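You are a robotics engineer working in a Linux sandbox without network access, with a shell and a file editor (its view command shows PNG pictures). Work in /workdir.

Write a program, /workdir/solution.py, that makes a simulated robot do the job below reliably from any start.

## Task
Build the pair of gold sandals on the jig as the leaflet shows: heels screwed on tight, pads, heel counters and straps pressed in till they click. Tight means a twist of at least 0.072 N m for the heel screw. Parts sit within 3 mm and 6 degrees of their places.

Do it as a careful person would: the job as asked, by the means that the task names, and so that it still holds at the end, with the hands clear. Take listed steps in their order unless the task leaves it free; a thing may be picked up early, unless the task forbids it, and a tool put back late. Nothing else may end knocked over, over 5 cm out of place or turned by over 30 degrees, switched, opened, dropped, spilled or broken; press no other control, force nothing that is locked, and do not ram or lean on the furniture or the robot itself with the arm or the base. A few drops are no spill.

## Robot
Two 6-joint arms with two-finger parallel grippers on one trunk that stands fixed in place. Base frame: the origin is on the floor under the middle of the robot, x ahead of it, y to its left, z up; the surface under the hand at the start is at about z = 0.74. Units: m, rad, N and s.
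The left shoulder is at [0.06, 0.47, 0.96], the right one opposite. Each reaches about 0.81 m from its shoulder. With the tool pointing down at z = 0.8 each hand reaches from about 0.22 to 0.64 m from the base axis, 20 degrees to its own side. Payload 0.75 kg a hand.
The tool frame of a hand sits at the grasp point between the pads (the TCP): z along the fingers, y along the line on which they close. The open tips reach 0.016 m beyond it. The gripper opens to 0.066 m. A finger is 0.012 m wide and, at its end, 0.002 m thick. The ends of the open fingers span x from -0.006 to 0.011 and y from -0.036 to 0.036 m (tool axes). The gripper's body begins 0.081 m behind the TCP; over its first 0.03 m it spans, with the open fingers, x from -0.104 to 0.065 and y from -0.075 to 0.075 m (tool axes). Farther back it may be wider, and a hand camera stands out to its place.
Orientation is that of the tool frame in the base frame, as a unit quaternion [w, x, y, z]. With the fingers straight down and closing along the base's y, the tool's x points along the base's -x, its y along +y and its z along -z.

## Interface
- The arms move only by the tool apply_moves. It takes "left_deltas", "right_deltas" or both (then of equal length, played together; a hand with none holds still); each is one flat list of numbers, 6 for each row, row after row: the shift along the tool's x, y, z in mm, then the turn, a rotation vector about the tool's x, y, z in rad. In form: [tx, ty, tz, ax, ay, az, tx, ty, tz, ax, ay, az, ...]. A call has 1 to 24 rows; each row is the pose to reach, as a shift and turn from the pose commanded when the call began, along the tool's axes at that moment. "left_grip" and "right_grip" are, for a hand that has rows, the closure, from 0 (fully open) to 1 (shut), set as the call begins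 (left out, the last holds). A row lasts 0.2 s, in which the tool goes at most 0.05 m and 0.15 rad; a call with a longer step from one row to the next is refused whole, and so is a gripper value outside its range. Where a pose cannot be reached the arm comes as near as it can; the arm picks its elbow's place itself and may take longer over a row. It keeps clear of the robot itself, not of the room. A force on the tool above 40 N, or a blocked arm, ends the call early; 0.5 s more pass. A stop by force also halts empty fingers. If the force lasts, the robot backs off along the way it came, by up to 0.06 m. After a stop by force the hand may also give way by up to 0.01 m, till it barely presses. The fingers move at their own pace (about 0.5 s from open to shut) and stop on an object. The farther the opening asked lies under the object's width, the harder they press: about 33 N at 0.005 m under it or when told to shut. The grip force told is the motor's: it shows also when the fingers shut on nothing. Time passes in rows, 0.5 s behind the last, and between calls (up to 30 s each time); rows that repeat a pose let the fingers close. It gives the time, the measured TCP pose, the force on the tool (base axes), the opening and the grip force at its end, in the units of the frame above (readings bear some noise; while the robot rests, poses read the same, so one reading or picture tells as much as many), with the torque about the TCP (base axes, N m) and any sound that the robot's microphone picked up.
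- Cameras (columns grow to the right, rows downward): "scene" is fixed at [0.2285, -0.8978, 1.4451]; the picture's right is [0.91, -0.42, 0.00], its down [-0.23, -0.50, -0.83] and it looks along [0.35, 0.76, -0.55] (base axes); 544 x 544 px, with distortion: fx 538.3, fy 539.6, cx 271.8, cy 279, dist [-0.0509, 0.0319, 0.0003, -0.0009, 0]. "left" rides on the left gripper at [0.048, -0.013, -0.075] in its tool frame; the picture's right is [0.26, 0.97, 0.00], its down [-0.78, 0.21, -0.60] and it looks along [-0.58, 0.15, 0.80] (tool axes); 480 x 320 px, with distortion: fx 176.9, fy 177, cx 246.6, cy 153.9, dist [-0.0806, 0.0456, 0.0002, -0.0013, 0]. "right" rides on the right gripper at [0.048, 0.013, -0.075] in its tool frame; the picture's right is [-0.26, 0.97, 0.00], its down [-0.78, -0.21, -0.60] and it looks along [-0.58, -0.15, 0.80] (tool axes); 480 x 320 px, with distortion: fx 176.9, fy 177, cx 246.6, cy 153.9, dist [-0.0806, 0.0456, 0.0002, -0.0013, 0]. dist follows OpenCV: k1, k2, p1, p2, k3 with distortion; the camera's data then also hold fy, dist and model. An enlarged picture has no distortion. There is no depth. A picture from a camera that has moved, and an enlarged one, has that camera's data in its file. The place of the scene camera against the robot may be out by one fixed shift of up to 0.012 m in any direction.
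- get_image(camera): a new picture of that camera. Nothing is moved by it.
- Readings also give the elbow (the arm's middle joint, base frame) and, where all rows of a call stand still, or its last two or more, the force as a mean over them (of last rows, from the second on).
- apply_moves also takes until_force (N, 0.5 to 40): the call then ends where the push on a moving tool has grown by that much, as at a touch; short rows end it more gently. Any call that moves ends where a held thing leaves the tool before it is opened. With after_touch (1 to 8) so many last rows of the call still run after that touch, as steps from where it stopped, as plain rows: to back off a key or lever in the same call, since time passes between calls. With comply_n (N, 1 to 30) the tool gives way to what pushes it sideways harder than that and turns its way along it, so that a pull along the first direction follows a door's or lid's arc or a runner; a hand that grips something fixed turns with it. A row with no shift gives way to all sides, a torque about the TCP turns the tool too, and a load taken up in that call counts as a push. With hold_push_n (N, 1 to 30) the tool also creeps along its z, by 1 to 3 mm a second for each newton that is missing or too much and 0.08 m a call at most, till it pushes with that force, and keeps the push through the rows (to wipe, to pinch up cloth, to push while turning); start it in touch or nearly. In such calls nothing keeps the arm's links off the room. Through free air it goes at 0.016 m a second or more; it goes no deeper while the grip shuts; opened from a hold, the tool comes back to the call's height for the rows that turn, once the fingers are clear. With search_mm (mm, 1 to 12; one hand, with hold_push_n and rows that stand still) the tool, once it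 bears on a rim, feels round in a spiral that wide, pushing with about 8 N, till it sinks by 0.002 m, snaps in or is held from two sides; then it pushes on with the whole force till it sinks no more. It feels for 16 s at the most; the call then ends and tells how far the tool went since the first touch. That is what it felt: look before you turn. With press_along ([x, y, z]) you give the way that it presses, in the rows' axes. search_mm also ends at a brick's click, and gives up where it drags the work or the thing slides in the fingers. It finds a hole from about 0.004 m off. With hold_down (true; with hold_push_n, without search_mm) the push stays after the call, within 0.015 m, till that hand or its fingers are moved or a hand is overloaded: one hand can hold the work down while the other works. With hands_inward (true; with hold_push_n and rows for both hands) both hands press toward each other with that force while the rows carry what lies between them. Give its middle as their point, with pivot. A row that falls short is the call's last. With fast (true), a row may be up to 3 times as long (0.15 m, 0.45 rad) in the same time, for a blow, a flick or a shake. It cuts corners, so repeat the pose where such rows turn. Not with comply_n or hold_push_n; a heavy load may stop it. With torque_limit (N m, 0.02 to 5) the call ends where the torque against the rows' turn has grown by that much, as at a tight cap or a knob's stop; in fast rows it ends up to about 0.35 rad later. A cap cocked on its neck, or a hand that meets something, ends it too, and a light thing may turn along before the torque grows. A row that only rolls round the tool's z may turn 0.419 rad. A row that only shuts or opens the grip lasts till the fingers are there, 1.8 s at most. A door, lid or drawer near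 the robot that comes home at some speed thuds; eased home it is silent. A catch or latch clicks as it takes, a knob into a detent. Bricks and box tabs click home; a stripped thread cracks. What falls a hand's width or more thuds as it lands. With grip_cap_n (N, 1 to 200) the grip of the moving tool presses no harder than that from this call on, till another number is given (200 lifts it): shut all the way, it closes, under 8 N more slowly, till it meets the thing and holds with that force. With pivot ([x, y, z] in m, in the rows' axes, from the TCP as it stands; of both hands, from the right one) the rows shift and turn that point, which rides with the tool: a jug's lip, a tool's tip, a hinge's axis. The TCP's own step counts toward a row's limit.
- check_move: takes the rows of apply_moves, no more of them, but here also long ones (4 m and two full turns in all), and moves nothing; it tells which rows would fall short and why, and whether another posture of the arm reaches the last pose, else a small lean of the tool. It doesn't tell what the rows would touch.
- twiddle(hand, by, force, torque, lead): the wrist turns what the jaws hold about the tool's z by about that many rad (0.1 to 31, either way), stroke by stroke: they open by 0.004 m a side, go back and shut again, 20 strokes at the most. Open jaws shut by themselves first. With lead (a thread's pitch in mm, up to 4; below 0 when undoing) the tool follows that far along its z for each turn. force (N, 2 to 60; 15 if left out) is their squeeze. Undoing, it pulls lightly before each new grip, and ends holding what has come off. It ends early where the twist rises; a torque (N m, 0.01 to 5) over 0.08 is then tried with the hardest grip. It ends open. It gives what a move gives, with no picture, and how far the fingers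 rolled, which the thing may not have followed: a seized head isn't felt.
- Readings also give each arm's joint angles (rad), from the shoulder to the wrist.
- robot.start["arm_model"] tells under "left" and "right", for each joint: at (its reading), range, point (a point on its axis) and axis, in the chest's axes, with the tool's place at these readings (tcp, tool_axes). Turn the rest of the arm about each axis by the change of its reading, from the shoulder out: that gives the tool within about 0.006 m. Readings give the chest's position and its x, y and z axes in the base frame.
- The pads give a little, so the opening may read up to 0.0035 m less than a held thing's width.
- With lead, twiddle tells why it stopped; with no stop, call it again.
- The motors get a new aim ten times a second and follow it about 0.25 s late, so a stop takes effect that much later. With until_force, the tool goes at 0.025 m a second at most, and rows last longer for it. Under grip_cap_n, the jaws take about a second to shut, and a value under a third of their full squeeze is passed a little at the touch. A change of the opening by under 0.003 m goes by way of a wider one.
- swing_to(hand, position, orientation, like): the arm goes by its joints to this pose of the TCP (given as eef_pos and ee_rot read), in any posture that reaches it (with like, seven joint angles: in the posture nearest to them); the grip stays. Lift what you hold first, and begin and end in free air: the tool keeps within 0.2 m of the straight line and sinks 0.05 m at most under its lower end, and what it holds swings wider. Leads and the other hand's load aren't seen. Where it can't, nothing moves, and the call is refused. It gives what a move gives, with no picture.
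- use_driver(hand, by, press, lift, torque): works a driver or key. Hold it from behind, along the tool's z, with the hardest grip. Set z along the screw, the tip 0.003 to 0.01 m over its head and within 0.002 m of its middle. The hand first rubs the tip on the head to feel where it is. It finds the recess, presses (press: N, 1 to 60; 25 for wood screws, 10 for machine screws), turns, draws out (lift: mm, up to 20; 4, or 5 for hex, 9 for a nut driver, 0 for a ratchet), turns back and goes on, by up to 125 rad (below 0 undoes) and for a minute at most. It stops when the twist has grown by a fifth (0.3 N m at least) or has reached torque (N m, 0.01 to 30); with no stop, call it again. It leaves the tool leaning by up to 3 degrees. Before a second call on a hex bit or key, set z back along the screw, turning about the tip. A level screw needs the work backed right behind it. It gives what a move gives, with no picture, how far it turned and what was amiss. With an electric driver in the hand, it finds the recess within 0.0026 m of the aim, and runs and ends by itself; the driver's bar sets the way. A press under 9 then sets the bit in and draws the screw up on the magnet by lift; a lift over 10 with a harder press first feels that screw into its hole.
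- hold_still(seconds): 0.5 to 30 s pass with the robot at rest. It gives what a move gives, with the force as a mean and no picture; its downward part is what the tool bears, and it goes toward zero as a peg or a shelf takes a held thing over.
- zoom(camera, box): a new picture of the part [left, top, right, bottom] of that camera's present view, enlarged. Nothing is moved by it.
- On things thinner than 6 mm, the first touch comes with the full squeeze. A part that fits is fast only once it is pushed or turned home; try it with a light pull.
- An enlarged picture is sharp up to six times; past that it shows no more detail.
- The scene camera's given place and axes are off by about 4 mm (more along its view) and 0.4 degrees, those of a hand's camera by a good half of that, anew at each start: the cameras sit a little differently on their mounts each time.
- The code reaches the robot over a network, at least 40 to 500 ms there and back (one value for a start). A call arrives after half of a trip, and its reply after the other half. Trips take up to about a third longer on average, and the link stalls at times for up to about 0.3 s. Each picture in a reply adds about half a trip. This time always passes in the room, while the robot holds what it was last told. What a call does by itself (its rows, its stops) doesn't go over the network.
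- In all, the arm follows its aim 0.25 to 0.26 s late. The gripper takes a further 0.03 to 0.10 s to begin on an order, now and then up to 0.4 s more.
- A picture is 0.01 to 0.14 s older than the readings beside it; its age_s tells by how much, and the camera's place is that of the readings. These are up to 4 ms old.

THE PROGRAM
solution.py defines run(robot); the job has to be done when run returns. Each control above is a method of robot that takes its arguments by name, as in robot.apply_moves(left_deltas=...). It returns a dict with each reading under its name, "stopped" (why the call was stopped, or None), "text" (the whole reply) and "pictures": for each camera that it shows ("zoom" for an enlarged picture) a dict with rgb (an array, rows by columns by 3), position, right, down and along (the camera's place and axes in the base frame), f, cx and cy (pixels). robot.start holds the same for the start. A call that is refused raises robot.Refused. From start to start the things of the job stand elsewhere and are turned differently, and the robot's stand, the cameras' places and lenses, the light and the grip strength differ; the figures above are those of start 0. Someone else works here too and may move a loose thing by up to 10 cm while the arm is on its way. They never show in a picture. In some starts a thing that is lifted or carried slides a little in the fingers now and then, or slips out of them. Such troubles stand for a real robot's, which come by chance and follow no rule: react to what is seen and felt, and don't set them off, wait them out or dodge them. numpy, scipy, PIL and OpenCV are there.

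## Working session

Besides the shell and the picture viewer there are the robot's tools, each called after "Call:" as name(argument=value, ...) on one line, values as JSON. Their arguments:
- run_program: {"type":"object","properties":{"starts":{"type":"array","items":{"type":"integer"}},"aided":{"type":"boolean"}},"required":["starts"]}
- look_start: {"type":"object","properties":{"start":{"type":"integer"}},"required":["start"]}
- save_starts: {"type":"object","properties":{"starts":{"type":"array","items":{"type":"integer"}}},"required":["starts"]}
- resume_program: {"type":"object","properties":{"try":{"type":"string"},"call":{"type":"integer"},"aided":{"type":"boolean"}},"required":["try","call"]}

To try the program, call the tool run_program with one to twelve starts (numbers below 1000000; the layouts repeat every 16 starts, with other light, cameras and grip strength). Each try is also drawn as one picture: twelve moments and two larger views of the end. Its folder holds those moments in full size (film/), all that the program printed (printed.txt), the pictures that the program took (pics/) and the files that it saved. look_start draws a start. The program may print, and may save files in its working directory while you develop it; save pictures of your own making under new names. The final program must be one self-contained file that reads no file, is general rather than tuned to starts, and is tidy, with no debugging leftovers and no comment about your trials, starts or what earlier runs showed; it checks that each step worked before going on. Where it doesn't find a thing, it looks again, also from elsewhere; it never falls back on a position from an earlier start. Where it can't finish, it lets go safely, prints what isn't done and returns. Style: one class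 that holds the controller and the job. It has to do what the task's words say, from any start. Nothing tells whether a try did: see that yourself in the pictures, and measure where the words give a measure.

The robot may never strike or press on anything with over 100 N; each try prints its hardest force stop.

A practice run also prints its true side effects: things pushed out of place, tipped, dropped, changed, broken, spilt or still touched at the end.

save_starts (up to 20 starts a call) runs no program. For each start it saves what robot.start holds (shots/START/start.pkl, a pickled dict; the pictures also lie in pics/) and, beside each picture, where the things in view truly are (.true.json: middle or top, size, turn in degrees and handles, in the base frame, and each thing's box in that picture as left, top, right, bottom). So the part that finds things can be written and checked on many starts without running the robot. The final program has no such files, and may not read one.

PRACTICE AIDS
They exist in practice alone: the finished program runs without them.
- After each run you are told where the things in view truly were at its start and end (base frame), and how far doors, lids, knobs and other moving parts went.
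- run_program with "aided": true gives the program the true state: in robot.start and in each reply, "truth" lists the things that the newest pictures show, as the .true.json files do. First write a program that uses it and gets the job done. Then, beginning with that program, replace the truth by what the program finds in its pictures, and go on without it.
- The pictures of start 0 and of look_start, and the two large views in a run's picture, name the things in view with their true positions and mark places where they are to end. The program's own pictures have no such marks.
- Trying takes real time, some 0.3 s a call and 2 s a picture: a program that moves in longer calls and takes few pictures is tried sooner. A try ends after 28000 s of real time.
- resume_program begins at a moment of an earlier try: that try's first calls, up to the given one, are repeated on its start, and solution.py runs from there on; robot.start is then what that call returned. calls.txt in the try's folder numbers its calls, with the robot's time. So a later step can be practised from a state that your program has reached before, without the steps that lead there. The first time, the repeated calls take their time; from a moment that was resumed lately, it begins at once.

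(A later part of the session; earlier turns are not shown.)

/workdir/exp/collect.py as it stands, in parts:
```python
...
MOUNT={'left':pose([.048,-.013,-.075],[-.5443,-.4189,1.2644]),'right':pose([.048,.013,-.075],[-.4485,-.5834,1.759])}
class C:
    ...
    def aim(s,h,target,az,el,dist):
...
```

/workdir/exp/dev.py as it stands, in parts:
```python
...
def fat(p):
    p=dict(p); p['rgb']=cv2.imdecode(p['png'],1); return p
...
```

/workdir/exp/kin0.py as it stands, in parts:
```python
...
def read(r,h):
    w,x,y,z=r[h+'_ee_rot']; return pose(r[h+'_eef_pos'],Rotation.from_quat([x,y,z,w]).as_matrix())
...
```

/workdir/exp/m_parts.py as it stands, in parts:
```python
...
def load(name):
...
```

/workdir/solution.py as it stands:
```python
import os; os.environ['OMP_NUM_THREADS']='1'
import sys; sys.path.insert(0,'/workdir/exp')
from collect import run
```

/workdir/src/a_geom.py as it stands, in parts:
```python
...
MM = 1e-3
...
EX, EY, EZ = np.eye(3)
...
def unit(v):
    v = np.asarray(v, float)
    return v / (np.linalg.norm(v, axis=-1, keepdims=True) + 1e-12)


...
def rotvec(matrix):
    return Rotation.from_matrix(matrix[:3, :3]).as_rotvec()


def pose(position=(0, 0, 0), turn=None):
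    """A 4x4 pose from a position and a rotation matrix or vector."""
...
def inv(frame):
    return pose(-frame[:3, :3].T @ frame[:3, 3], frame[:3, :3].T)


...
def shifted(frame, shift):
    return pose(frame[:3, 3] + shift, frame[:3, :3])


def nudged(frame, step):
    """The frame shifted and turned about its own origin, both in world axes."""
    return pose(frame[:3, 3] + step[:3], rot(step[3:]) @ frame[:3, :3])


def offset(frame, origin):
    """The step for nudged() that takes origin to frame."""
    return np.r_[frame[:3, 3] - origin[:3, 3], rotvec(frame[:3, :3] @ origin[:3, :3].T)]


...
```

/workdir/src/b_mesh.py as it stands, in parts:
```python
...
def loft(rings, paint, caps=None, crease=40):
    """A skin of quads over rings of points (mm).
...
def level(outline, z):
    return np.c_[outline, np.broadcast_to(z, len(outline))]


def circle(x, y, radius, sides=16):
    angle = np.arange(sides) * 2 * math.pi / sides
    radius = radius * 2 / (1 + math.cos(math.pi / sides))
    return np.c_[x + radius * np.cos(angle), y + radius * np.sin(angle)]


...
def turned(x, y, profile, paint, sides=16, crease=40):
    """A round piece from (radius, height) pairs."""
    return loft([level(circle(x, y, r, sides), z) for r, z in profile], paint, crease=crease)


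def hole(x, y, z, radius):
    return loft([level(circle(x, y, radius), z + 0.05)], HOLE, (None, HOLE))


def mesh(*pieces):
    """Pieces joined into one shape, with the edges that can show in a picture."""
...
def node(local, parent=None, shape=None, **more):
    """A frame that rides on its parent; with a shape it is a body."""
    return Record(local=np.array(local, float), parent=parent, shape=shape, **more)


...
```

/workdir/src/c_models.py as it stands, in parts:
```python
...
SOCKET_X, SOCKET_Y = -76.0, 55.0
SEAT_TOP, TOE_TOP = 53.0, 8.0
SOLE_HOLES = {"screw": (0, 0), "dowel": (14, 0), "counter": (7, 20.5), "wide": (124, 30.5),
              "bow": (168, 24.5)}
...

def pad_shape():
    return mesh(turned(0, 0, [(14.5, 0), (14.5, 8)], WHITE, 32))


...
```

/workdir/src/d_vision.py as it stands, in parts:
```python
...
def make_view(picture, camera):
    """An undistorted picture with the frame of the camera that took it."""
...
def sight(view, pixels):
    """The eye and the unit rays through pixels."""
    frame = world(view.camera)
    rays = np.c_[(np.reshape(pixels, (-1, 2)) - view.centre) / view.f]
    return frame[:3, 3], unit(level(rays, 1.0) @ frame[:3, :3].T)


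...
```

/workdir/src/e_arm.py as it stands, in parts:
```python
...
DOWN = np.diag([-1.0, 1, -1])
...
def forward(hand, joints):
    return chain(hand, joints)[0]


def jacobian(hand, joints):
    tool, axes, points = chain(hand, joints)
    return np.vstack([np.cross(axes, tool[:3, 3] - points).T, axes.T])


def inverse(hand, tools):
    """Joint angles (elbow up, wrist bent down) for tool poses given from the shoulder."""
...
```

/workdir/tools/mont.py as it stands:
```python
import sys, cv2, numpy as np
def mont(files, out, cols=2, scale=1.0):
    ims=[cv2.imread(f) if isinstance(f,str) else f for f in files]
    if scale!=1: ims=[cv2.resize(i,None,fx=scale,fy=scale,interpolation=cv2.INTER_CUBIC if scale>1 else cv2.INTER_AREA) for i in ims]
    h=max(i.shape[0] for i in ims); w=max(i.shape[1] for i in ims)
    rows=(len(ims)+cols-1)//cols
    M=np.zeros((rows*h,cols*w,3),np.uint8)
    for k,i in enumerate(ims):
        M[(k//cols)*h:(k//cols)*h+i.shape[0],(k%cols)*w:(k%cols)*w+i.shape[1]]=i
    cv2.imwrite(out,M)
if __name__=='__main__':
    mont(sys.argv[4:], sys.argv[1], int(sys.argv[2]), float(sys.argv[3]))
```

View /workdir/tmp/a.png

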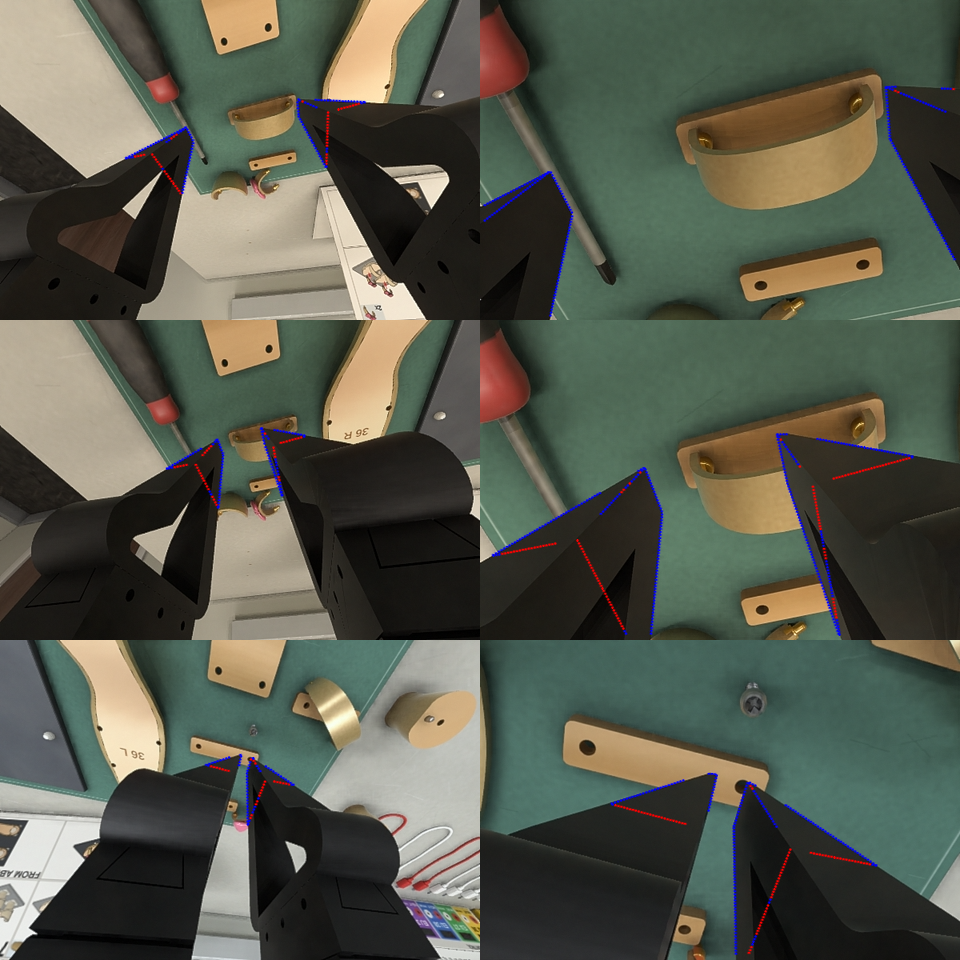

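```bash
cd /workdir/exp && cat > t.py <<'E'
from dev import *
from collect import MOUNT
log,X,B,truth=pickle.load(open(f'/workdir/runs/006_start9/log.pkl','rb'))
es=[e for e in log if e['tag']=='finger' and e['h']=='right']
cam=node(nudged(MOUNT['right'],X['right'][6:12]))
e=es[2]; v=make_view(fat(e['pics'][0]),cam)
px=np.array([(218,440),(165,470),(150,483),(135,485),(115,497),(106,520),(110,540),(125,557),(222,450),(210,590),(200,605),(150,625),(110,639),(60,610)])-(0,320)
eye,r=sight(v,px); n=np.array([0,1,-.088]); p0=np.array([0,-e['gap']/2,.0162])
print((eye+r*(((p0-eye)@n)/(r@n))[:,None])*1000)
for e,px in((es[2],[(32,235),(50,200),(470,150),(440,115)]),):
    eye,r=sight(v,px)
    for z in(-.04,-.05): print(z,(eye+r*((z-eye[2])/r[:,2])[:,None])*1000)
im=[(255*(fat(e['pics'][0])['rgb'][...,::-1]/255.)**.45).astype(np.uint8) for e in es]
mont(im,'/workdir/tmp/a.png',2,1)
E
python t.py
```

```text
[[  7.58 -12.85  17.94]
 [ 23.95 -17.36 -33.4 ]
 [ 25.21 -18.01 -40.77]
 [ 27.96 -18.35 -44.6 ]
 [ 29.5  -18.83 -50.  ]
 [ 27.7  -19.21 -54.38]
 [ 24.41 -19.41 -56.59]
 [ 19.28 -19.47 -57.33]
 [  0.48 -12.82  18.2 ]
 [-23.16 -18.75 -49.16]
 [-17.91 -19.3  -55.35]
 [  3.41 -20.13 -64.84]
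 [ 12.5  -20.46 -68.56]
 [ 23.99 -20.35 -67.33]]
-0.04 [[  3.7  -85.83 -40.  ]
 [ 19.25 -58.94 -40.  ]
 [  7.73  62.35 -40.  ]
 [ 20.52  51.13 -40.  ]]
-0.05 [[ 15.88 -57.85 -50.  ]
 [ 27.04 -38.56 -50.  ]
 [ 18.77  48.45 -50.  ]
 [ 27.95  40.4  -50.  ]]
```

View /workdir/tmp/a.png

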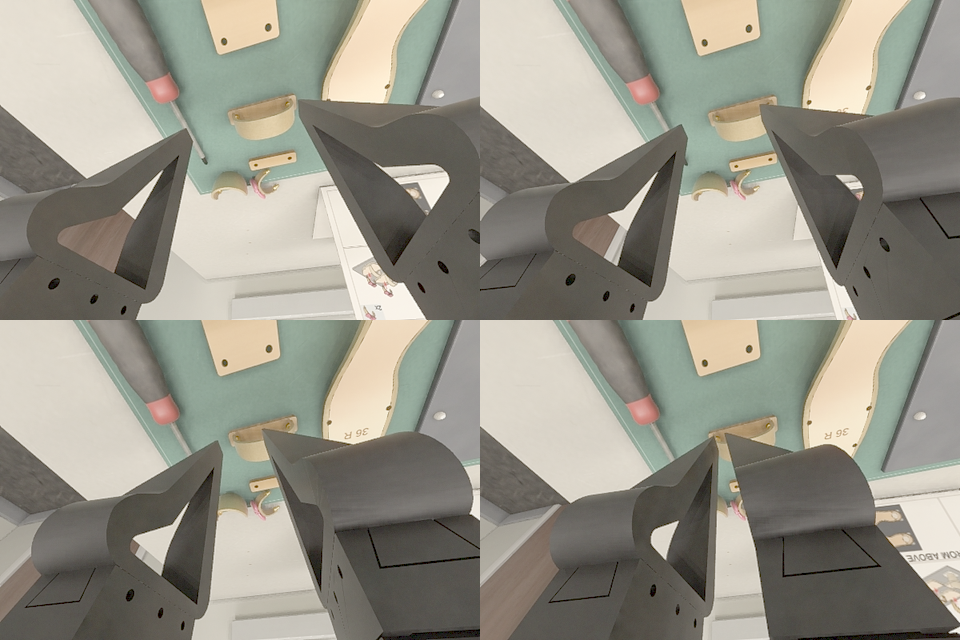

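```bash
cd /workdir && python - <<'E'
s=open('src/c_models.py').read()
s=s[:s.index('def pad_shape')]+'''def heel_shape():
    angle = np.linspace(0.558, 2 * math.pi - 0.558, 30)
    spokes = np.c_[np.cos(angle), np.sin(angle)]
    profile = ((18, 0), (18, 4.1), (17.75, 11), (18.4, 18), (20.35, 25), (21.85, 32), (22.95, 39),
               (24, HEEL_TOP))
    body = loft([level(spokes * r, z) for r, z in profile], [WOOD] + [GOLD] * 6, (TAN, TAN), 50)
    dowel = turned(14, 0, [(2.45, HEEL_TOP), (2.45, 48.4), (1.45, 50)], STEEL, 12, 70)
    return mesh(body, dowel, hole(0, 0, HEEL_TOP, 2.6))


def screw_shape():
    profile = [(1.7, -15), (2.4, -14), (2.4, 0), (4.5, 0), (4.5, 2.8), (3.6, 4)]
    return mesh(turned(0, 0, profile, STEEL, 16, 70))


def pad_shape():
    return mesh(turned(0, 0, [(14.5, 0), (14.5, 5.4)], WHITE, 32))


def pegs(x, y):
    profile = [(1.45, -6.4), (2.38, -4.8), (2.38, 0), (3.83, 0), (3.83, 4.55)]
    return [turned(x, side * y, profile, BRASS, 12, 60) for side in (1, -1)]


def mirrored(values, knots=None):
    """An even spline over -1..1 through values given from the middle outwards."""
    knots = np.linspace(0, 1, len(values)) if knots is None else np.array(knots)
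    return CubicSpline(np.r_[-knots[:0:-1], knots], np.r_[values[:0:-1], values])


def counter_wall(along, up):
    """A point on the counter's outside: along runs -1..1 round the heel, up runs 0..1."""
    top = mirrored([42, 40, 35, 29.4, 24.5, 16.3], [0, 0.25, 0.5, 0.7, 0.85, 1])(along)
    radius = mirrored([27.4, 26.1, 25.25, 27], [0, 0.4, 0.75, 1])(along) + 6 * up * (1 - up) + 0.7 * up
    angle = math.pi + along * 117.4 * DEG
    return np.stack([radius * np.cos(angle), radius * np.sin(angle), top * up], -1)


def counter_shape():
    outside = counter_wall(np.linspace(-1, 1, 25)[:, None], np.linspace(0, 1, 5))
    inside = outside - 3.05 * unit(outside * (1, 1, 0))
    wall = loft(np.hstack([outside, inside[:, ::-1]]), [[GOLD] * 5 + [TAN] * 4 + [GOLD]], (GOLD, GOLD))
    return mesh(wall, *pegs(*SOLE_HOLES["counter"]))


ARCHES = {"wide": ([40.56, 41.06, 40.98, 39.42, 37.0, 34.94, 34.09], [11.06, 10.35, 8.3, 6.62]),
          "bow": ([24.7, 25.3, 26.65, 28.0, 28.7, 28.5, 28.0], [7.0, 6.77, 5.59, 4.14])}


def arch(kind, along):
    """Points on a strap's outside from foot (-1) to foot (1), their normals, and its half width."""
    radii, widths = (mirrored(values) for values in ARCHES[kind])
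    angle = along * math.pi / 2
    spoke = np.outer(np.sin(angle), EY) + np.outer(np.cos(angle), EZ)
    radius, slope = radii(along)[:, None], radii(along, 1)[:, None] * 2 / math.pi
    return spoke * radius + EZ, unit(spoke * radius - np.cross(spoke, EX) * slope), widths(along)


def strap_shape(kind):
    outside, normal, width = arch(kind, np.linspace(-1, 1, 25))
    inside, half = outside - 3.2 * normal, np.outer(width, EX)
    rings = np.stack([outside + half, outside - half, inside - half, inside + half], 1)
    pieces = [loft(rings, [[GOLD, GOLD, TAN, GOLD]], (GOLD, GOLD))] + pegs(0, SOLE_HOLES[kind][1])
    if kind == "bow":
        u, v = circle(0, 0, 1, 12).T
        loop = ((2.5, 3.1, 1.0, 29.6), (7, 6.1, 3.3, 29), (12, 8.7, 4.4, 28.3), (17, 10.55, 4.4, 27.6),
                (21.5, 10.4, 2.6, 26.65), (23, 7.55, 1.5, 26))
        pieces += [loft([np.c_[u * wide, side * y * (1 - 0.04 * u * u), z + v * thick]
                         for y, wide, thick, z in loop], PINK, crease=85) for side in (1, -1)]
        knot = ((-3.5, 0.7), (-1.9, 1), (1.9, 1), (3.5, 0.7))
        pieces.append(loft([np.c_[u * 5.1 * size, y + 0 * u, 29.6 + v * 4.9 * size] for y, size in knot],
                           PINK, crease=85))
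    return mesh(*pieces)


# Along a finger, from its tip: z, least and greatest x, inner and outer face beyond the opening.
FINGER = np.array([(16.2, -2.2, 8.2, 0, 2.5), (-17.6, -13, 14.7, 3, 15.5), (-36, -19, 21, 4.3, 23),
                   (-42, -21, 27, 4.8, 27), (-50, -23, 30, 5.5, 29), (-57, -20, 25, 6, 29),
                   (-81, -20, 25, 6, 29)])


def finger_shape(side, sections=FINGER, caps=None):
    rings = [level([(x0, side * inner), (x1, side * inner), (x1, side * outer), (x0, side * outer)], z)
             for z, x0, x1, inner, outer in sections]
    return mesh(loft(rings, BLACK, caps))
'''
s=s.replace("SEAT_TOP, TOE_TOP = 53.0, 8.0","HEEL_TOP, SEAT_TOP, TOE_TOP = 45.0, 53.0, 8.0")
open('src/c_models.py','w').write(s)
E
cat exp/ident.py | head -30; ls runs; ls runs/003* runs/004* | head -30
```

```text
from kin0 import *
import pickle
np.set_printoptions(precision=2,suppress=True,linewidth=200)
def qbest(r,h):
    q=joints(r,h); T=read(r,h)
    for i in range(2):
        J=jac(h,q); e=offset(T,fk(h,q)); W=np.r_[[1/1e-4]*3,[1/6e-4]*3]
        A=np.vstack([J*W[:,None],np.eye(6)/6e-4]); b=np.r_[e*W,(joints(r,h)-q)/6e-4]
        q=q+np.linalg.lstsq(A,b,rcond=None)[0]
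    return q
if __name__=='__main__':
  for s in [1,2,3,4]:
    log=pickle.load(open(f'/workdir/runs/004_start{s}/log.pkl','rb'))
    for h in HANDS:
        E=[];Tau=[];Q=[];D=[];seg=[];k=-1
        for kind,cmd,r in log:
            if kind=='swing': k+=1
            q=qbest(r,h); D.append(offset(read(r,h),fk(h,joints(r,h))))
            F=np.r_[r.get(h+'_mean force',r[h+'_contact_force']),r[h+'_moment']]
            E.append(ik(h,cmd[h])-q); Tau.append(jac(h,q).T@F); Q.append(q); seg.append(k)
        E=np.array(E);Tau=np.array(Tau);Q=np.array(Q);seg=np.array(seg)
        print(s,h,'fk err',np.mean(D,0)*1e3,np.std(D,0)*1e3)
        out=[]
        for j in range(6):
            A=np.c_[E[:,j],np.eye(3)[seg]]; x=np.linalg.lstsq(A,Tau[:,j],rcond=None)[0]
            out.append('kp%.0f sag%s sd%.2f'%(-x[0],np.round(-x[1:]/x[0]*1e3,0),np.std(A@x-Tau[:,j])))
        print('   ',' | '.join(out))
        if s==1 and h=='right':
            for i in range(1,24): print(log[i][0][:1],'dcmd',((E[i]+Q[i]-E[i-1]-Q[i-1])*1e3).round(0),'dq',((Q[i]-Q[i-1])*1e3).round(1),'e',(E[i]*1e3).round(1))
002_start0
003_start0
004_start1
004_start2
004_start3
004_start4
005_start10
005_start5
005_start7
006_start12
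006_start6
006_start9
runs/003_start0:
calls.txt
film
film.png
pics
printed.txt
solution.py

runs/004_start1:
calls.txt
film
film.png
log.pkl
pics
printed.txt
solution.py

runs/004_start2:
calls.txt
film
film.png
log.pkl
pics
printed.txt
solution.py

runs/004_start3:
calls.txt
film
film.png
```

```bash
cd /workdir/exp && cat > t.py <<'E'
from dev import *
for S in (9,6,12):
  log,X,B,truth=pickle.load(open(f'/workdir/runs/006_start{S}/log.pkl','rb'))
  for h in HANDS:
    q=np.array([e['q'] for e in log if e['h']==h and e['tag']!='finger'])
    print(S,h,len(q),np.abs(np.exp(2j*np.pi*q/(2*np.pi/4096)).mean(0)))
E
python t.py; head -c 1500 ../runs/006_start9/calls.txt
```

```text
9 left 44 [0.04 0.02 0.15 0.04 0.11 0.11]
9 right 24 [0.31 0.22 0.23 0.14 0.23 0.2 ]
6 left 49 [0.15 0.18 0.23 0.11 0.23 0.05]
6 right 24 [0.28 0.14 0.12 0.19 0.31 0.14]
12 left 40 [0.25 0.02 0.31 0.08 0.11 0.11]
12 right 20 [0.12 0.18 0.22 0.05 0.34 0.2 ]
1 0.2 s zoom
2 1.3 s zoom
3 4.6 s swing_to
4 6.0 s hold_still
5 7.4 s swing_to
6 8.7 s hold_still
7 9.1 s zoom
8 11.4 s swing_to
9 12.9 s hold_still
10 13.3 s zoom
11 15.5 s swing_to
12 16.9 s hold_still
13 17.3 s zoom
14 19.6 s swing_to
15 21.0 s hold_still
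16 21.4 s zoom
17 24.3 s swing_to
18 25.6 s hold_still
19 26.0 s zoom
20 26.6 s zoom
21 30.6 s swing_to
22 31.8 s swing_to
23 33.1 s hold_still
24 33.7 s zoom
25 34.4 s zoom
26 35.8 s swing_to
27 38.2 s swing_to
28 39.9 s swing_to
29 41.2 s hold_still
30 41.6 s zoom
31 42.2 s zoom
32 43.9 s swing_to
33 47.3 s swing_to
34 48.5 s swing_to
35 49.9 s hold_still
36 50.2 s zoom
37 51.0 s zoom
38 52.4 s swing_to
39 54.2 s swing_to
40 55.5 s swing_to
41 56.9 s hold_still
42 57.2 s zoom
43 57.9 s zoom
44 59.3 s swing_to
45 61.4 s swing_to
46 62.7 s swing_to
47 64.0 s hold_still
48 64.4 s zoom
49 64.9 s zoom
50 66.4 s swing_to
51 69.5 s swing_to
52 70.7 s swing_to
53 72.1 s hold_still
54 72.4 s zoom
55 72.9 s zoom
56 74.3 s swing_to
57 77.6 s swing_to
58 78.8 s swing_to
59 80.1 s hold_still
60 80.5 s zoom
61 81.0 s zoom
62 82.4 s swing_to
63 84.7 s swing_to
64 86.0 s swing_to
65 87.4 s hold_still
66 87.8 s zoom
67 88.4 s zoom
68 89.8 s swing_to
69 94.0 s swing_to
70 95.4 s hold_still
71 95.7 s zoom
72 96.4 s zoom
73 97.8 s swing_to
74 100.5 s swing_to
75 101.8 s swing_to
76 103.2 s hold_still
77 103.6 s zoom
78 104.2 s zoom
79 105.7 s swing_to
80 109.5 s swing_to
81 112.1 s swing_to
82 113.4 s swing_to
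83 114.7 s hold_still
84 115.
```

```bash
cd /workdir/exp && cat > x_step.py <<'E'
from dev import *
from e_arm import *
def run(robot):
    h='right'; sh=np.array([.06,-.47,.96]); log=[]
    def rd(r):
        w,x,y,z=r[h+'_ee_rot']; T=pose(np.array(r[h+'_eef_pos'])-sh,Rotation.from_quat([x,y,z,w]).as_matrix())
        q=np.delete(r[h+'_joint angles'],2); W=np.r_[[1/.5e-4]*3,[1/6e-4]*3]
        return q+np.linalg.lstsq(np.vstack([jacobian(h,q)*W[:,None],np.eye(6)/6e-4]),np.r_[offset(T,forward(h,q))*W,np.zeros(6)],rcond=None)[0]
    T=pose(np.array([.41,-.1,.9])-sh,DOWN); x,y,z,w=Rotation.from_matrix(DOWN).as_quat()
    r=robot.swing_to(hand=h,position=[.41,-.1,.9],orientation=[w,x,y,z],like=np.insert(inverse(h,T),2,0).tolist()); aim=inverse(h,T); a0=aim.copy()
    def go(a,n=1):
        nonlocal aim
        D=inv(forward(h,aim))@forward(h,a); r=robot.apply_moves(right_deltas=np.r_[D[:3,3]*1e3,rotvec(D)].tolist()*n); aim=a; log.append((a,rd(r),r)); return r
    go(aim+.03,2)
    for i in range(24): go(aim+.0003)
    for i in range(8): go(aim)
    for i in range(3): go(aim,10)
    go(aim-.05,2)
    for i in range(24): go(aim-.0003)
    for i in range(8): go(aim)
    for i in range(3): go(aim,10)
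    pickle.dump(log,open('log.pkl','wb'))
E
sed -i 's/from collect/from x_step/' ../solution.py
```

```text
(no output)
```

Call:
run_program(starts=[6], aided=true)

```text
start 6: the program crashed; ended at 37 s after 38 calls; force stops 0; side effects: none; picture: runs/007_start6/film.png
truly, at the start (base frame, m): block heel middle [0.339, 0.504, 0.765], turned -179.0 degrees; left sandal sole middle [0.405, 0.22, 0.775], turned -90.0 degrees; block heel middle [0.483, 0.546, 0.765], turned -64.0 degrees; right sandal sole middle [0.405, -0.14, 0.775], turned -90.0 degrees; heel screw middle [0.266, 0.382, 0.758], turned -14.0 degrees; heel pad middle [0.265, 0.325, 0.761], turned -90.0 degrees; heel counter middle [0.565, 0.545, 0.76], turned -173.0 degrees; wide strap middle [0.362, 0.415, 0.773], turned 53.0 degrees; bow strap middle [0.51, 0.379, 0.769], turned 127.0 degrees; heel screw middle [0.395, 0.349, 0.758], turned 162.0 degrees; heel pad middle [0.265, -0.245, 0.761], turned -90.0 degrees; heel counter middle [0.582, -0.271, 0.761], turned 153.0 degrees; wide strap middle [0.445, -0.257, 0.773], turned 158.0 degrees; bow strap middle [0.347, -0.296, 0.769], turned -178.0 degrees; sandal jig middle [0.405, 0.04, 0.756], turned -90.0 degrees; sandal kit board middle [0.39, 0.04, 0.767], turned -90.0 degrees
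truly, at the end (base frame, m): block heel middle [0.339, 0.504, 0.765], turned -179.0 degrees; left sandal sole middle [0.405, 0.22, 0.775], turned -90.0 degrees; block heel middle [0.483, 0.546, 0.765], turned -64.0 degrees; right sandal sole middle [0.405, -0.14, 0.775], turned -90.0 degrees; heel screw middle [0.266, 0.382, 0.758], turned -14.0 degrees; heel pad middle [0.265, 0.325, 0.761], turned -90.0 degrees; heel counter middle [0.565, 0.545, 0.76], turned -173.0 degrees; wide strap middle [0.362, 0.415, 0.773], turned 53.0 degrees; bow strap middle [0.51, 0.379, 0.769], turned 127.0 degrees; heel screw middle [0.395, 0.349, 0.758], turned 162.0 degrees; heel pad middle [0.265, -0.245, 0.761], turned -90.0 degrees; heel counter middle [0.582, -0.271, 0.761], turned 153.0 degrees; wide strap middle [0.445, -0.257, 0.773], turned 158.0 degrees; bow strap middle [0.347, -0.296, 0.769], turned -178.0 degrees; sandal jig middle [0.405, 0.04, 0.756], turned -90.0 degrees; sandal kit board middle [0.39, 0.04, 0.767], turned -90.0 degrees
Traceback (most recent call last):
  File "/workdir/exp/x_step.py", line 18, in run
    go(aim-.05,2)
    ~~^^^^^^^^^^^
  File "/workdir/exp/x_step.py", line 13, in go
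    D=inv(forward(h,aim))@forward(h,a); r=robot.apply_moves(right_deltas=np.r_[D[:3,3]*1e3,rotvec(D)].tolist()*n); aim=a; log.append((a,rd(r),r)); return r
                                          ~~~~~~~~~~~~~~~~~^^^^^^^^^^^^^^^^^^^^^^^^^^^^^^^^^^^^^^^^^^^^^^^^^^^^^^
Refused: row 1 steps farther than a row can; nothing moved
```

```bash
cd /workdir/exp && cat > t.py <<'E'
from dev import *
log=pickle.load(open('/workdir/runs/007_start6/log.pkl','rb'))
A=np.array([l[0] for l in log]);Q=np.array([l[1] for l in log])
im=np.full((6*130,900,3),255,np.uint8)
for j in range(6):
    for i in range(len(A)):
        k=0 if i<36 else 36; s=1 if i<36 else -1
        for v,c in((A,(0,0,255)),(Q,(255,0,0))): cv2.circle(im,(20+i*12,int(j*130+115-s*(v[i,j]-v[k,j])*1e3*12)),2,c,-1)
cv2.imwrite('/workdir/tmp/a.png',im); print((A-Q)[[0,24,35,36,60,71]]*1e3); print(log[-1][2]['text'])
E
python t.py
```

```text
Traceback (most recent call last):
  File "/workdir/exp/t.py", line 2, in <module>
    log=pickle.load(open('/workdir/runs/007_start6/log.pkl','rb'))
                    ~~~~^^^^^^^^^^^^^^^^^^^^^^^^^^^^^^^^^^^^^^^^^
FileNotFoundError: [Errno 2] No such file or directory: '/workdir/runs/007_start6/log.pkl'
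```

View /workdir/tmp/a.png

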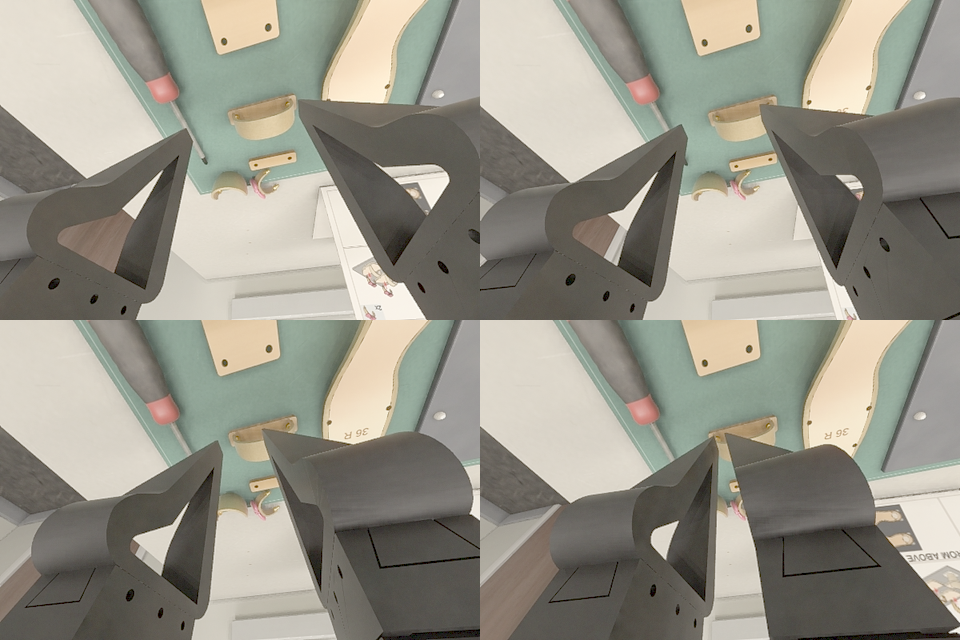

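```bash
cd /workdir/exp && sed -i 's/    go(aim-.05,2)/    go(aim-.025,2); log.pop(); go(aim-.025,2)/' x_step.py && sed -i 's/007_/008_/' t.py
```

```text
(no output)
```

Call:
run_program(starts=[6], aided=true)

```text
start 6: the program ran to its end; ended at 73 s after 74 calls; force stops 0; side effects: none; picture: runs/008_start6/film.png
truly, at the start (base frame, m): block heel middle [0.339, 0.504, 0.765], turned -179.0 degrees; left sandal sole middle [0.405, 0.22, 0.775], turned -90.0 degrees; block heel middle [0.483, 0.546, 0.765], turned -64.0 degrees; right sandal sole middle [0.405, -0.14, 0.775], turned -90.0 degrees; heel screw middle [0.266, 0.382, 0.758], turned -14.0 degrees; heel pad middle [0.265, 0.325, 0.761], turned -90.0 degrees; heel counter middle [0.565, 0.545, 0.76], turned -173.0 degrees; wide strap middle [0.362, 0.415, 0.773], turned 53.0 degrees; bow strap middle [0.51, 0.379, 0.769], turned 127.0 degrees; heel screw middle [0.395, 0.349, 0.758], turned 162.0 degrees; heel pad middle [0.265, -0.245, 0.761], turned -90.0 degrees; heel counter middle [0.582, -0.271, 0.761], turned 153.0 degrees; wide strap middle [0.445, -0.257, 0.773], turned 158.0 degrees; bow strap middle [0.347, -0.296, 0.769], turned -178.0 degrees; sandal jig middle [0.405, 0.04, 0.756], turned -90.0 degrees; sandal kit board middle [0.39, 0.04, 0.767], turned -90.0 degrees
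truly, at the end (base frame, m): block heel middle [0.339, 0.504, 0.765], turned -179.0 degrees; left sandal sole middle [0.405, 0.22, 0.775], turned -90.0 degrees; block heel middle [0.483, 0.546, 0.765], turned -64.0 degrees; right sandal sole middle [0.405, -0.14, 0.775], turned -90.0 degrees; heel screw middle [0.266, 0.382, 0.758], turned -14.0 degrees; heel pad middle [0.265, 0.325, 0.761], turned -90.0 degrees; heel counter middle [0.565, 0.545, 0.76], turned -173.0 degrees; wide strap middle [0.362, 0.415, 0.773], turned 53.0 degrees; bow strap middle [0.51, 0.379, 0.769], turned 127.0 degrees; heel screw middle [0.395, 0.349, 0.758], turned 162.0 degrees; heel pad middle [0.265, -0.245, 0.761], turned -90.0 degrees; heel counter middle [0.582, -0.271, 0.761], turned 153.0 degrees; wide strap middle [0.445, -0.257, 0.773], turned 158.0 degrees; bow strap middle [0.347, -0.296, 0.769], turned -178.0 degrees; sandal jig middle [0.405, 0.04, 0.756], turned -90.0 degrees; sandal kit board middle [0.39, 0.04, 0.767], turned -90.0 degrees
```

```bash
cd /workdir/exp && python t.py
```

```text
[[  2.15 -18.55   1.88   7.12   2.74   1.26]
 [  3.14 -12.33  -1.48  -0.7   -1.32   5.4 ]
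 [  3.27 -14.5   -2.46  -1.83  -1.15   4.65]
 [  0.19 -53.36  -0.44  -4.99 -15.2    6.26]
 [ -1.28 -49.9    7.18  -1.27 -16.1    0.6 ]
 [ -0.19 -44.46  12.17  -0.18 -15.21   1.06]]
clock: 73.4
left_eef_pos: [0.392, 0.4537, 1.0152]
left_ee_rot: [-0.003, 0.0, 1.0, 0.0]
left_contact_force: [-0.3, -0.3, -0.3]
left_mean force: [-0.25, 0.05, -0.01]
left_moment: [0.0, 0.0, 0.0]
left_finger_gap: 0.066
left_finger_force: 0.1
left_joint angles: [0.049, -0.073, 0.0, 1.806, 0.0, 1.414, 0.047]
left_elbow: [0.0957, 0.4687, 1.2663]
right_eef_pos: [0.4258, -0.1038, 0.8969]
right_ee_rot: [0.011, -0.003, 1.0, -0.003]
right_contact_force: [2.2, 1.3, 0.1]
right_mean force: [1.47, 1.43, -1.25]
right_moment: [0.01, 0.02, -0.02]
right_finger_gap: 0.0662
right_finger_force: 0.0
right_joint angles: [0.794, 0.625, 0.0, 1.189, -0.019, 1.316, 0.792]
right_elbow: [0.2183, -0.3098, 1.167]
right joints allow a turn about the tool's z of: [2.269, -3.84]
chest position: [0.0, -0.0001, 0.96]
chest axes: [[1.0, 0.0, 0.0], [0.0, 1.0, 0.0], [0.0, 0.0, 1.0]]
```

View /workdir/tmp/a.png

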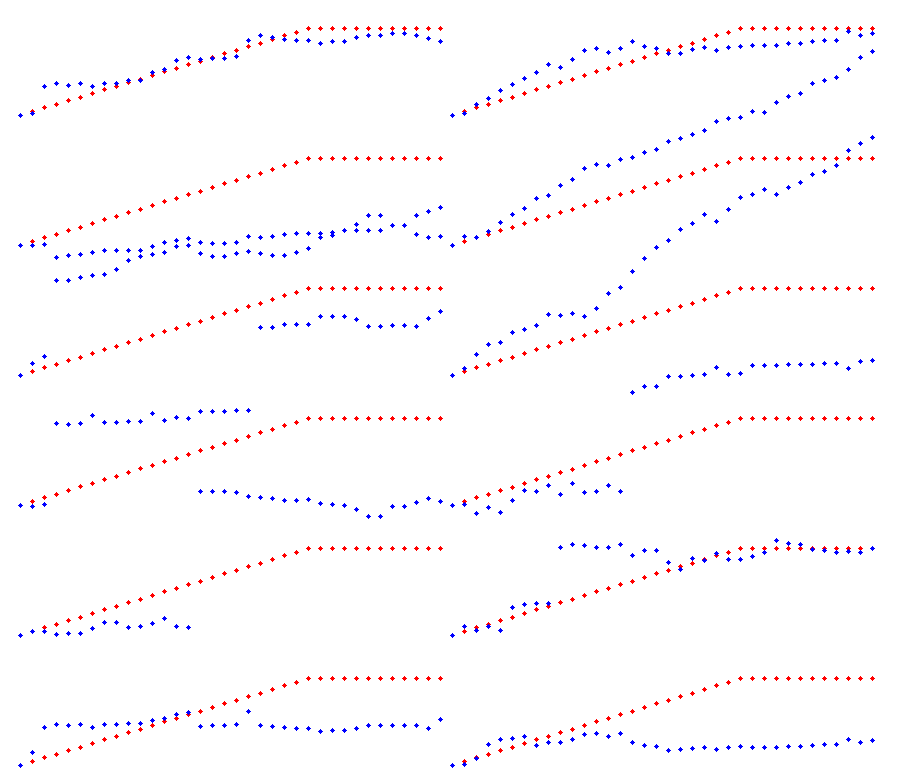

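```bash
cd /workdir/exp && python -c "import matplotlib; print(matplotlib.__version__)"; cat > x_step.py <<'E'
from dev import *
from e_arm import *
def run(robot):
    h='right'; log=[]
    T=pose([.41,-.1,.9],DOWN); x,y,z,w=Rotation.from_matrix(DOWN).as_quat()
    r=robot.swing_to(hand=h,position=[.41,-.1,.9],orientation=[w,x,y,z]); log.append((T,r))
    def go(d,n=1):
        nonlocal T
        r=robot.apply_moves(right_deltas=np.concatenate([np.r_[DOWN.T@d*(k+1)/n,0,0,0] for k in range(n)]).tolist()); T=shifted(T,d*MM); log.append((T,r))
    for i in range(10): log.append((T,robot.hold_still(seconds=1)))
    for d in(EZ,-EZ,EX,-EX,EY,-EY):
        go(d*20,10)
        for i in range(5): go(d*0)
        for i in range(20): go(d*.3)
        for i in range(5): log.append((T,robot.hold_still(seconds=.6)))
    pickle.dump(log,open('log.pkl','wb'))
E
cat >> dev.py <<'E'
def plot(panels,out,w=1000,h=130):
    im=np.full((len(panels)*h,w,3),255,np.uint8); cols=[(255,0,0),(0,0,255),(0,150,0),(0,140,255),(200,0,200),(0,0,0)]
    for k,(name,ys) in enumerate(panels):
        lo=min(np.min(y) for y in ys); hi=max(np.max(y) for y in ys)+1e-9; cv2.line(im,(0,k*h),(w,k*h),(0,0,0))
        for y,c in zip(ys,cols):
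            p=np.c_[60+np.arange(len(y))*(w-70)/len(y),k*h+h-6-(np.array(y)-lo)/(hi-lo)*(h-12)].astype(np.int32); cv2.polylines(im,[p],False,c,1,cv2.LINE_AA)
        for t,y in(('%.1f'%hi,14),(name,h//2),('%.1f'%lo,h-4)): cv2.putText(im,t,(2,k*h+y),0,.42,(0,0,0),1,cv2.LINE_AA)
    cv2.imwrite(out,im)
E
cat > t.py <<'E'
from dev import *
from e_arm import *
log=pickle.load(open('/workdir/runs/009_start6/log.pkl','rb')); h='right'; sh=np.array([.06,-.47,.96])
C=np.array([T[:3,3] for T,r in log])*1e3; P=np.array([r['right_eef_pos'] for T,r in log])*1e3
A=np.array([inverse(h,shifted(T,-sh)) for T,r in log])*1e3; Q=np.array([np.delete(r['right_joint angles'],2) for T,r in log])*1e3
plot([('xyz'[k]+' err',[P[:,k]-C[:,k],(C[:,k]-C[0,k])/5]) for k in range(3)]+[('j%d'%(j+1),[Q[:,j],A[:,j]]) for j in range(6)],'/workdir/tmp/a.png',1100,120)
E
```

```text
Traceback (most recent call last):
  File "<string>", line 1, in <module>
    import matplotlib; print(matplotlib.__version__)
    ^^^^^^^^^^^^^^^^^
ModuleNotFoundError: No module named 'matplotlib'
```

Call:
run_program(starts=[6], aided=true)

```text
start 6: the program ran to its end; ended at 194 s after 197 calls; force stops 0; side effects: none; picture: runs/009_start6/film.png
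truly, at the start (base frame, m): block heel middle [0.339, 0.504, 0.765], turned -179.0 degrees; left sandal sole middle [0.405, 0.22, 0.775], turned -90.0 degrees; block heel middle [0.483, 0.546, 0.765], turned -64.0 degrees; right sandal sole middle [0.405, -0.14, 0.775], turned -90.0 degrees; heel screw middle [0.266, 0.382, 0.758], turned -14.0 degrees; heel pad middle [0.265, 0.325, 0.761], turned -90.0 degrees; heel counter middle [0.565, 0.545, 0.76], turned -173.0 degrees; wide strap middle [0.362, 0.415, 0.773], turned 53.0 degrees; bow strap middle [0.51, 0.379, 0.769], turned 127.0 degrees; heel screw middle [0.395, 0.349, 0.758], turned 162.0 degrees; heel pad middle [0.265, -0.245, 0.761], turned -90.0 degrees; heel counter middle [0.582, -0.271, 0.761], turned 153.0 degrees; wide strap middle [0.445, -0.257, 0.773], turned 158.0 degrees; bow strap middle [0.347, -0.296, 0.769], turned -178.0 degrees; sandal jig middle [0.405, 0.04, 0.756], turned -90.0 degrees; sandal kit board middle [0.39, 0.04, 0.767], turned -90.0 degrees
truly, at the end (base frame, m): block heel middle [0.339, 0.504, 0.765], turned -179.0 degrees; left sandal sole middle [0.405, 0.22, 0.775], turned -90.0 degrees; block heel middle [0.483, 0.546, 0.765], turned -64.0 degrees; right sandal sole middle [0.405, -0.14, 0.775], turned -90.0 degrees; heel screw middle [0.266, 0.382, 0.758], turned -14.0 degrees; heel pad middle [0.265, 0.325, 0.761], turned -90.0 degrees; heel counter middle [0.565, 0.545, 0.76], turned -173.0 degrees; wide strap middle [0.362, 0.415, 0.773], turned 53.0 degrees; bow strap middle [0.51, 0.379, 0.769], turned 127.0 degrees; heel screw middle [0.395, 0.349, 0.758], turned 162.0 degrees; heel pad middle [0.265, -0.245, 0.761], turned -90.0 degrees; heel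 counter middle [0.582, -0.271, 0.761], turned 153.0 degrees; wide strap middle [0.445, -0.257, 0.773], turned 158.0 degrees; bow strap middle [0.347, -0.296, 0.769], turned -178.0 degrees; sandal jig middle [0.405, 0.04, 0.756], turned -90.0 degrees; sandal kit board middle [0.39, 0.04, 0.767], turned -90.0 degrees
```

```bash
cd /workdir/exp && python t.py
```

```text
(no output)
```

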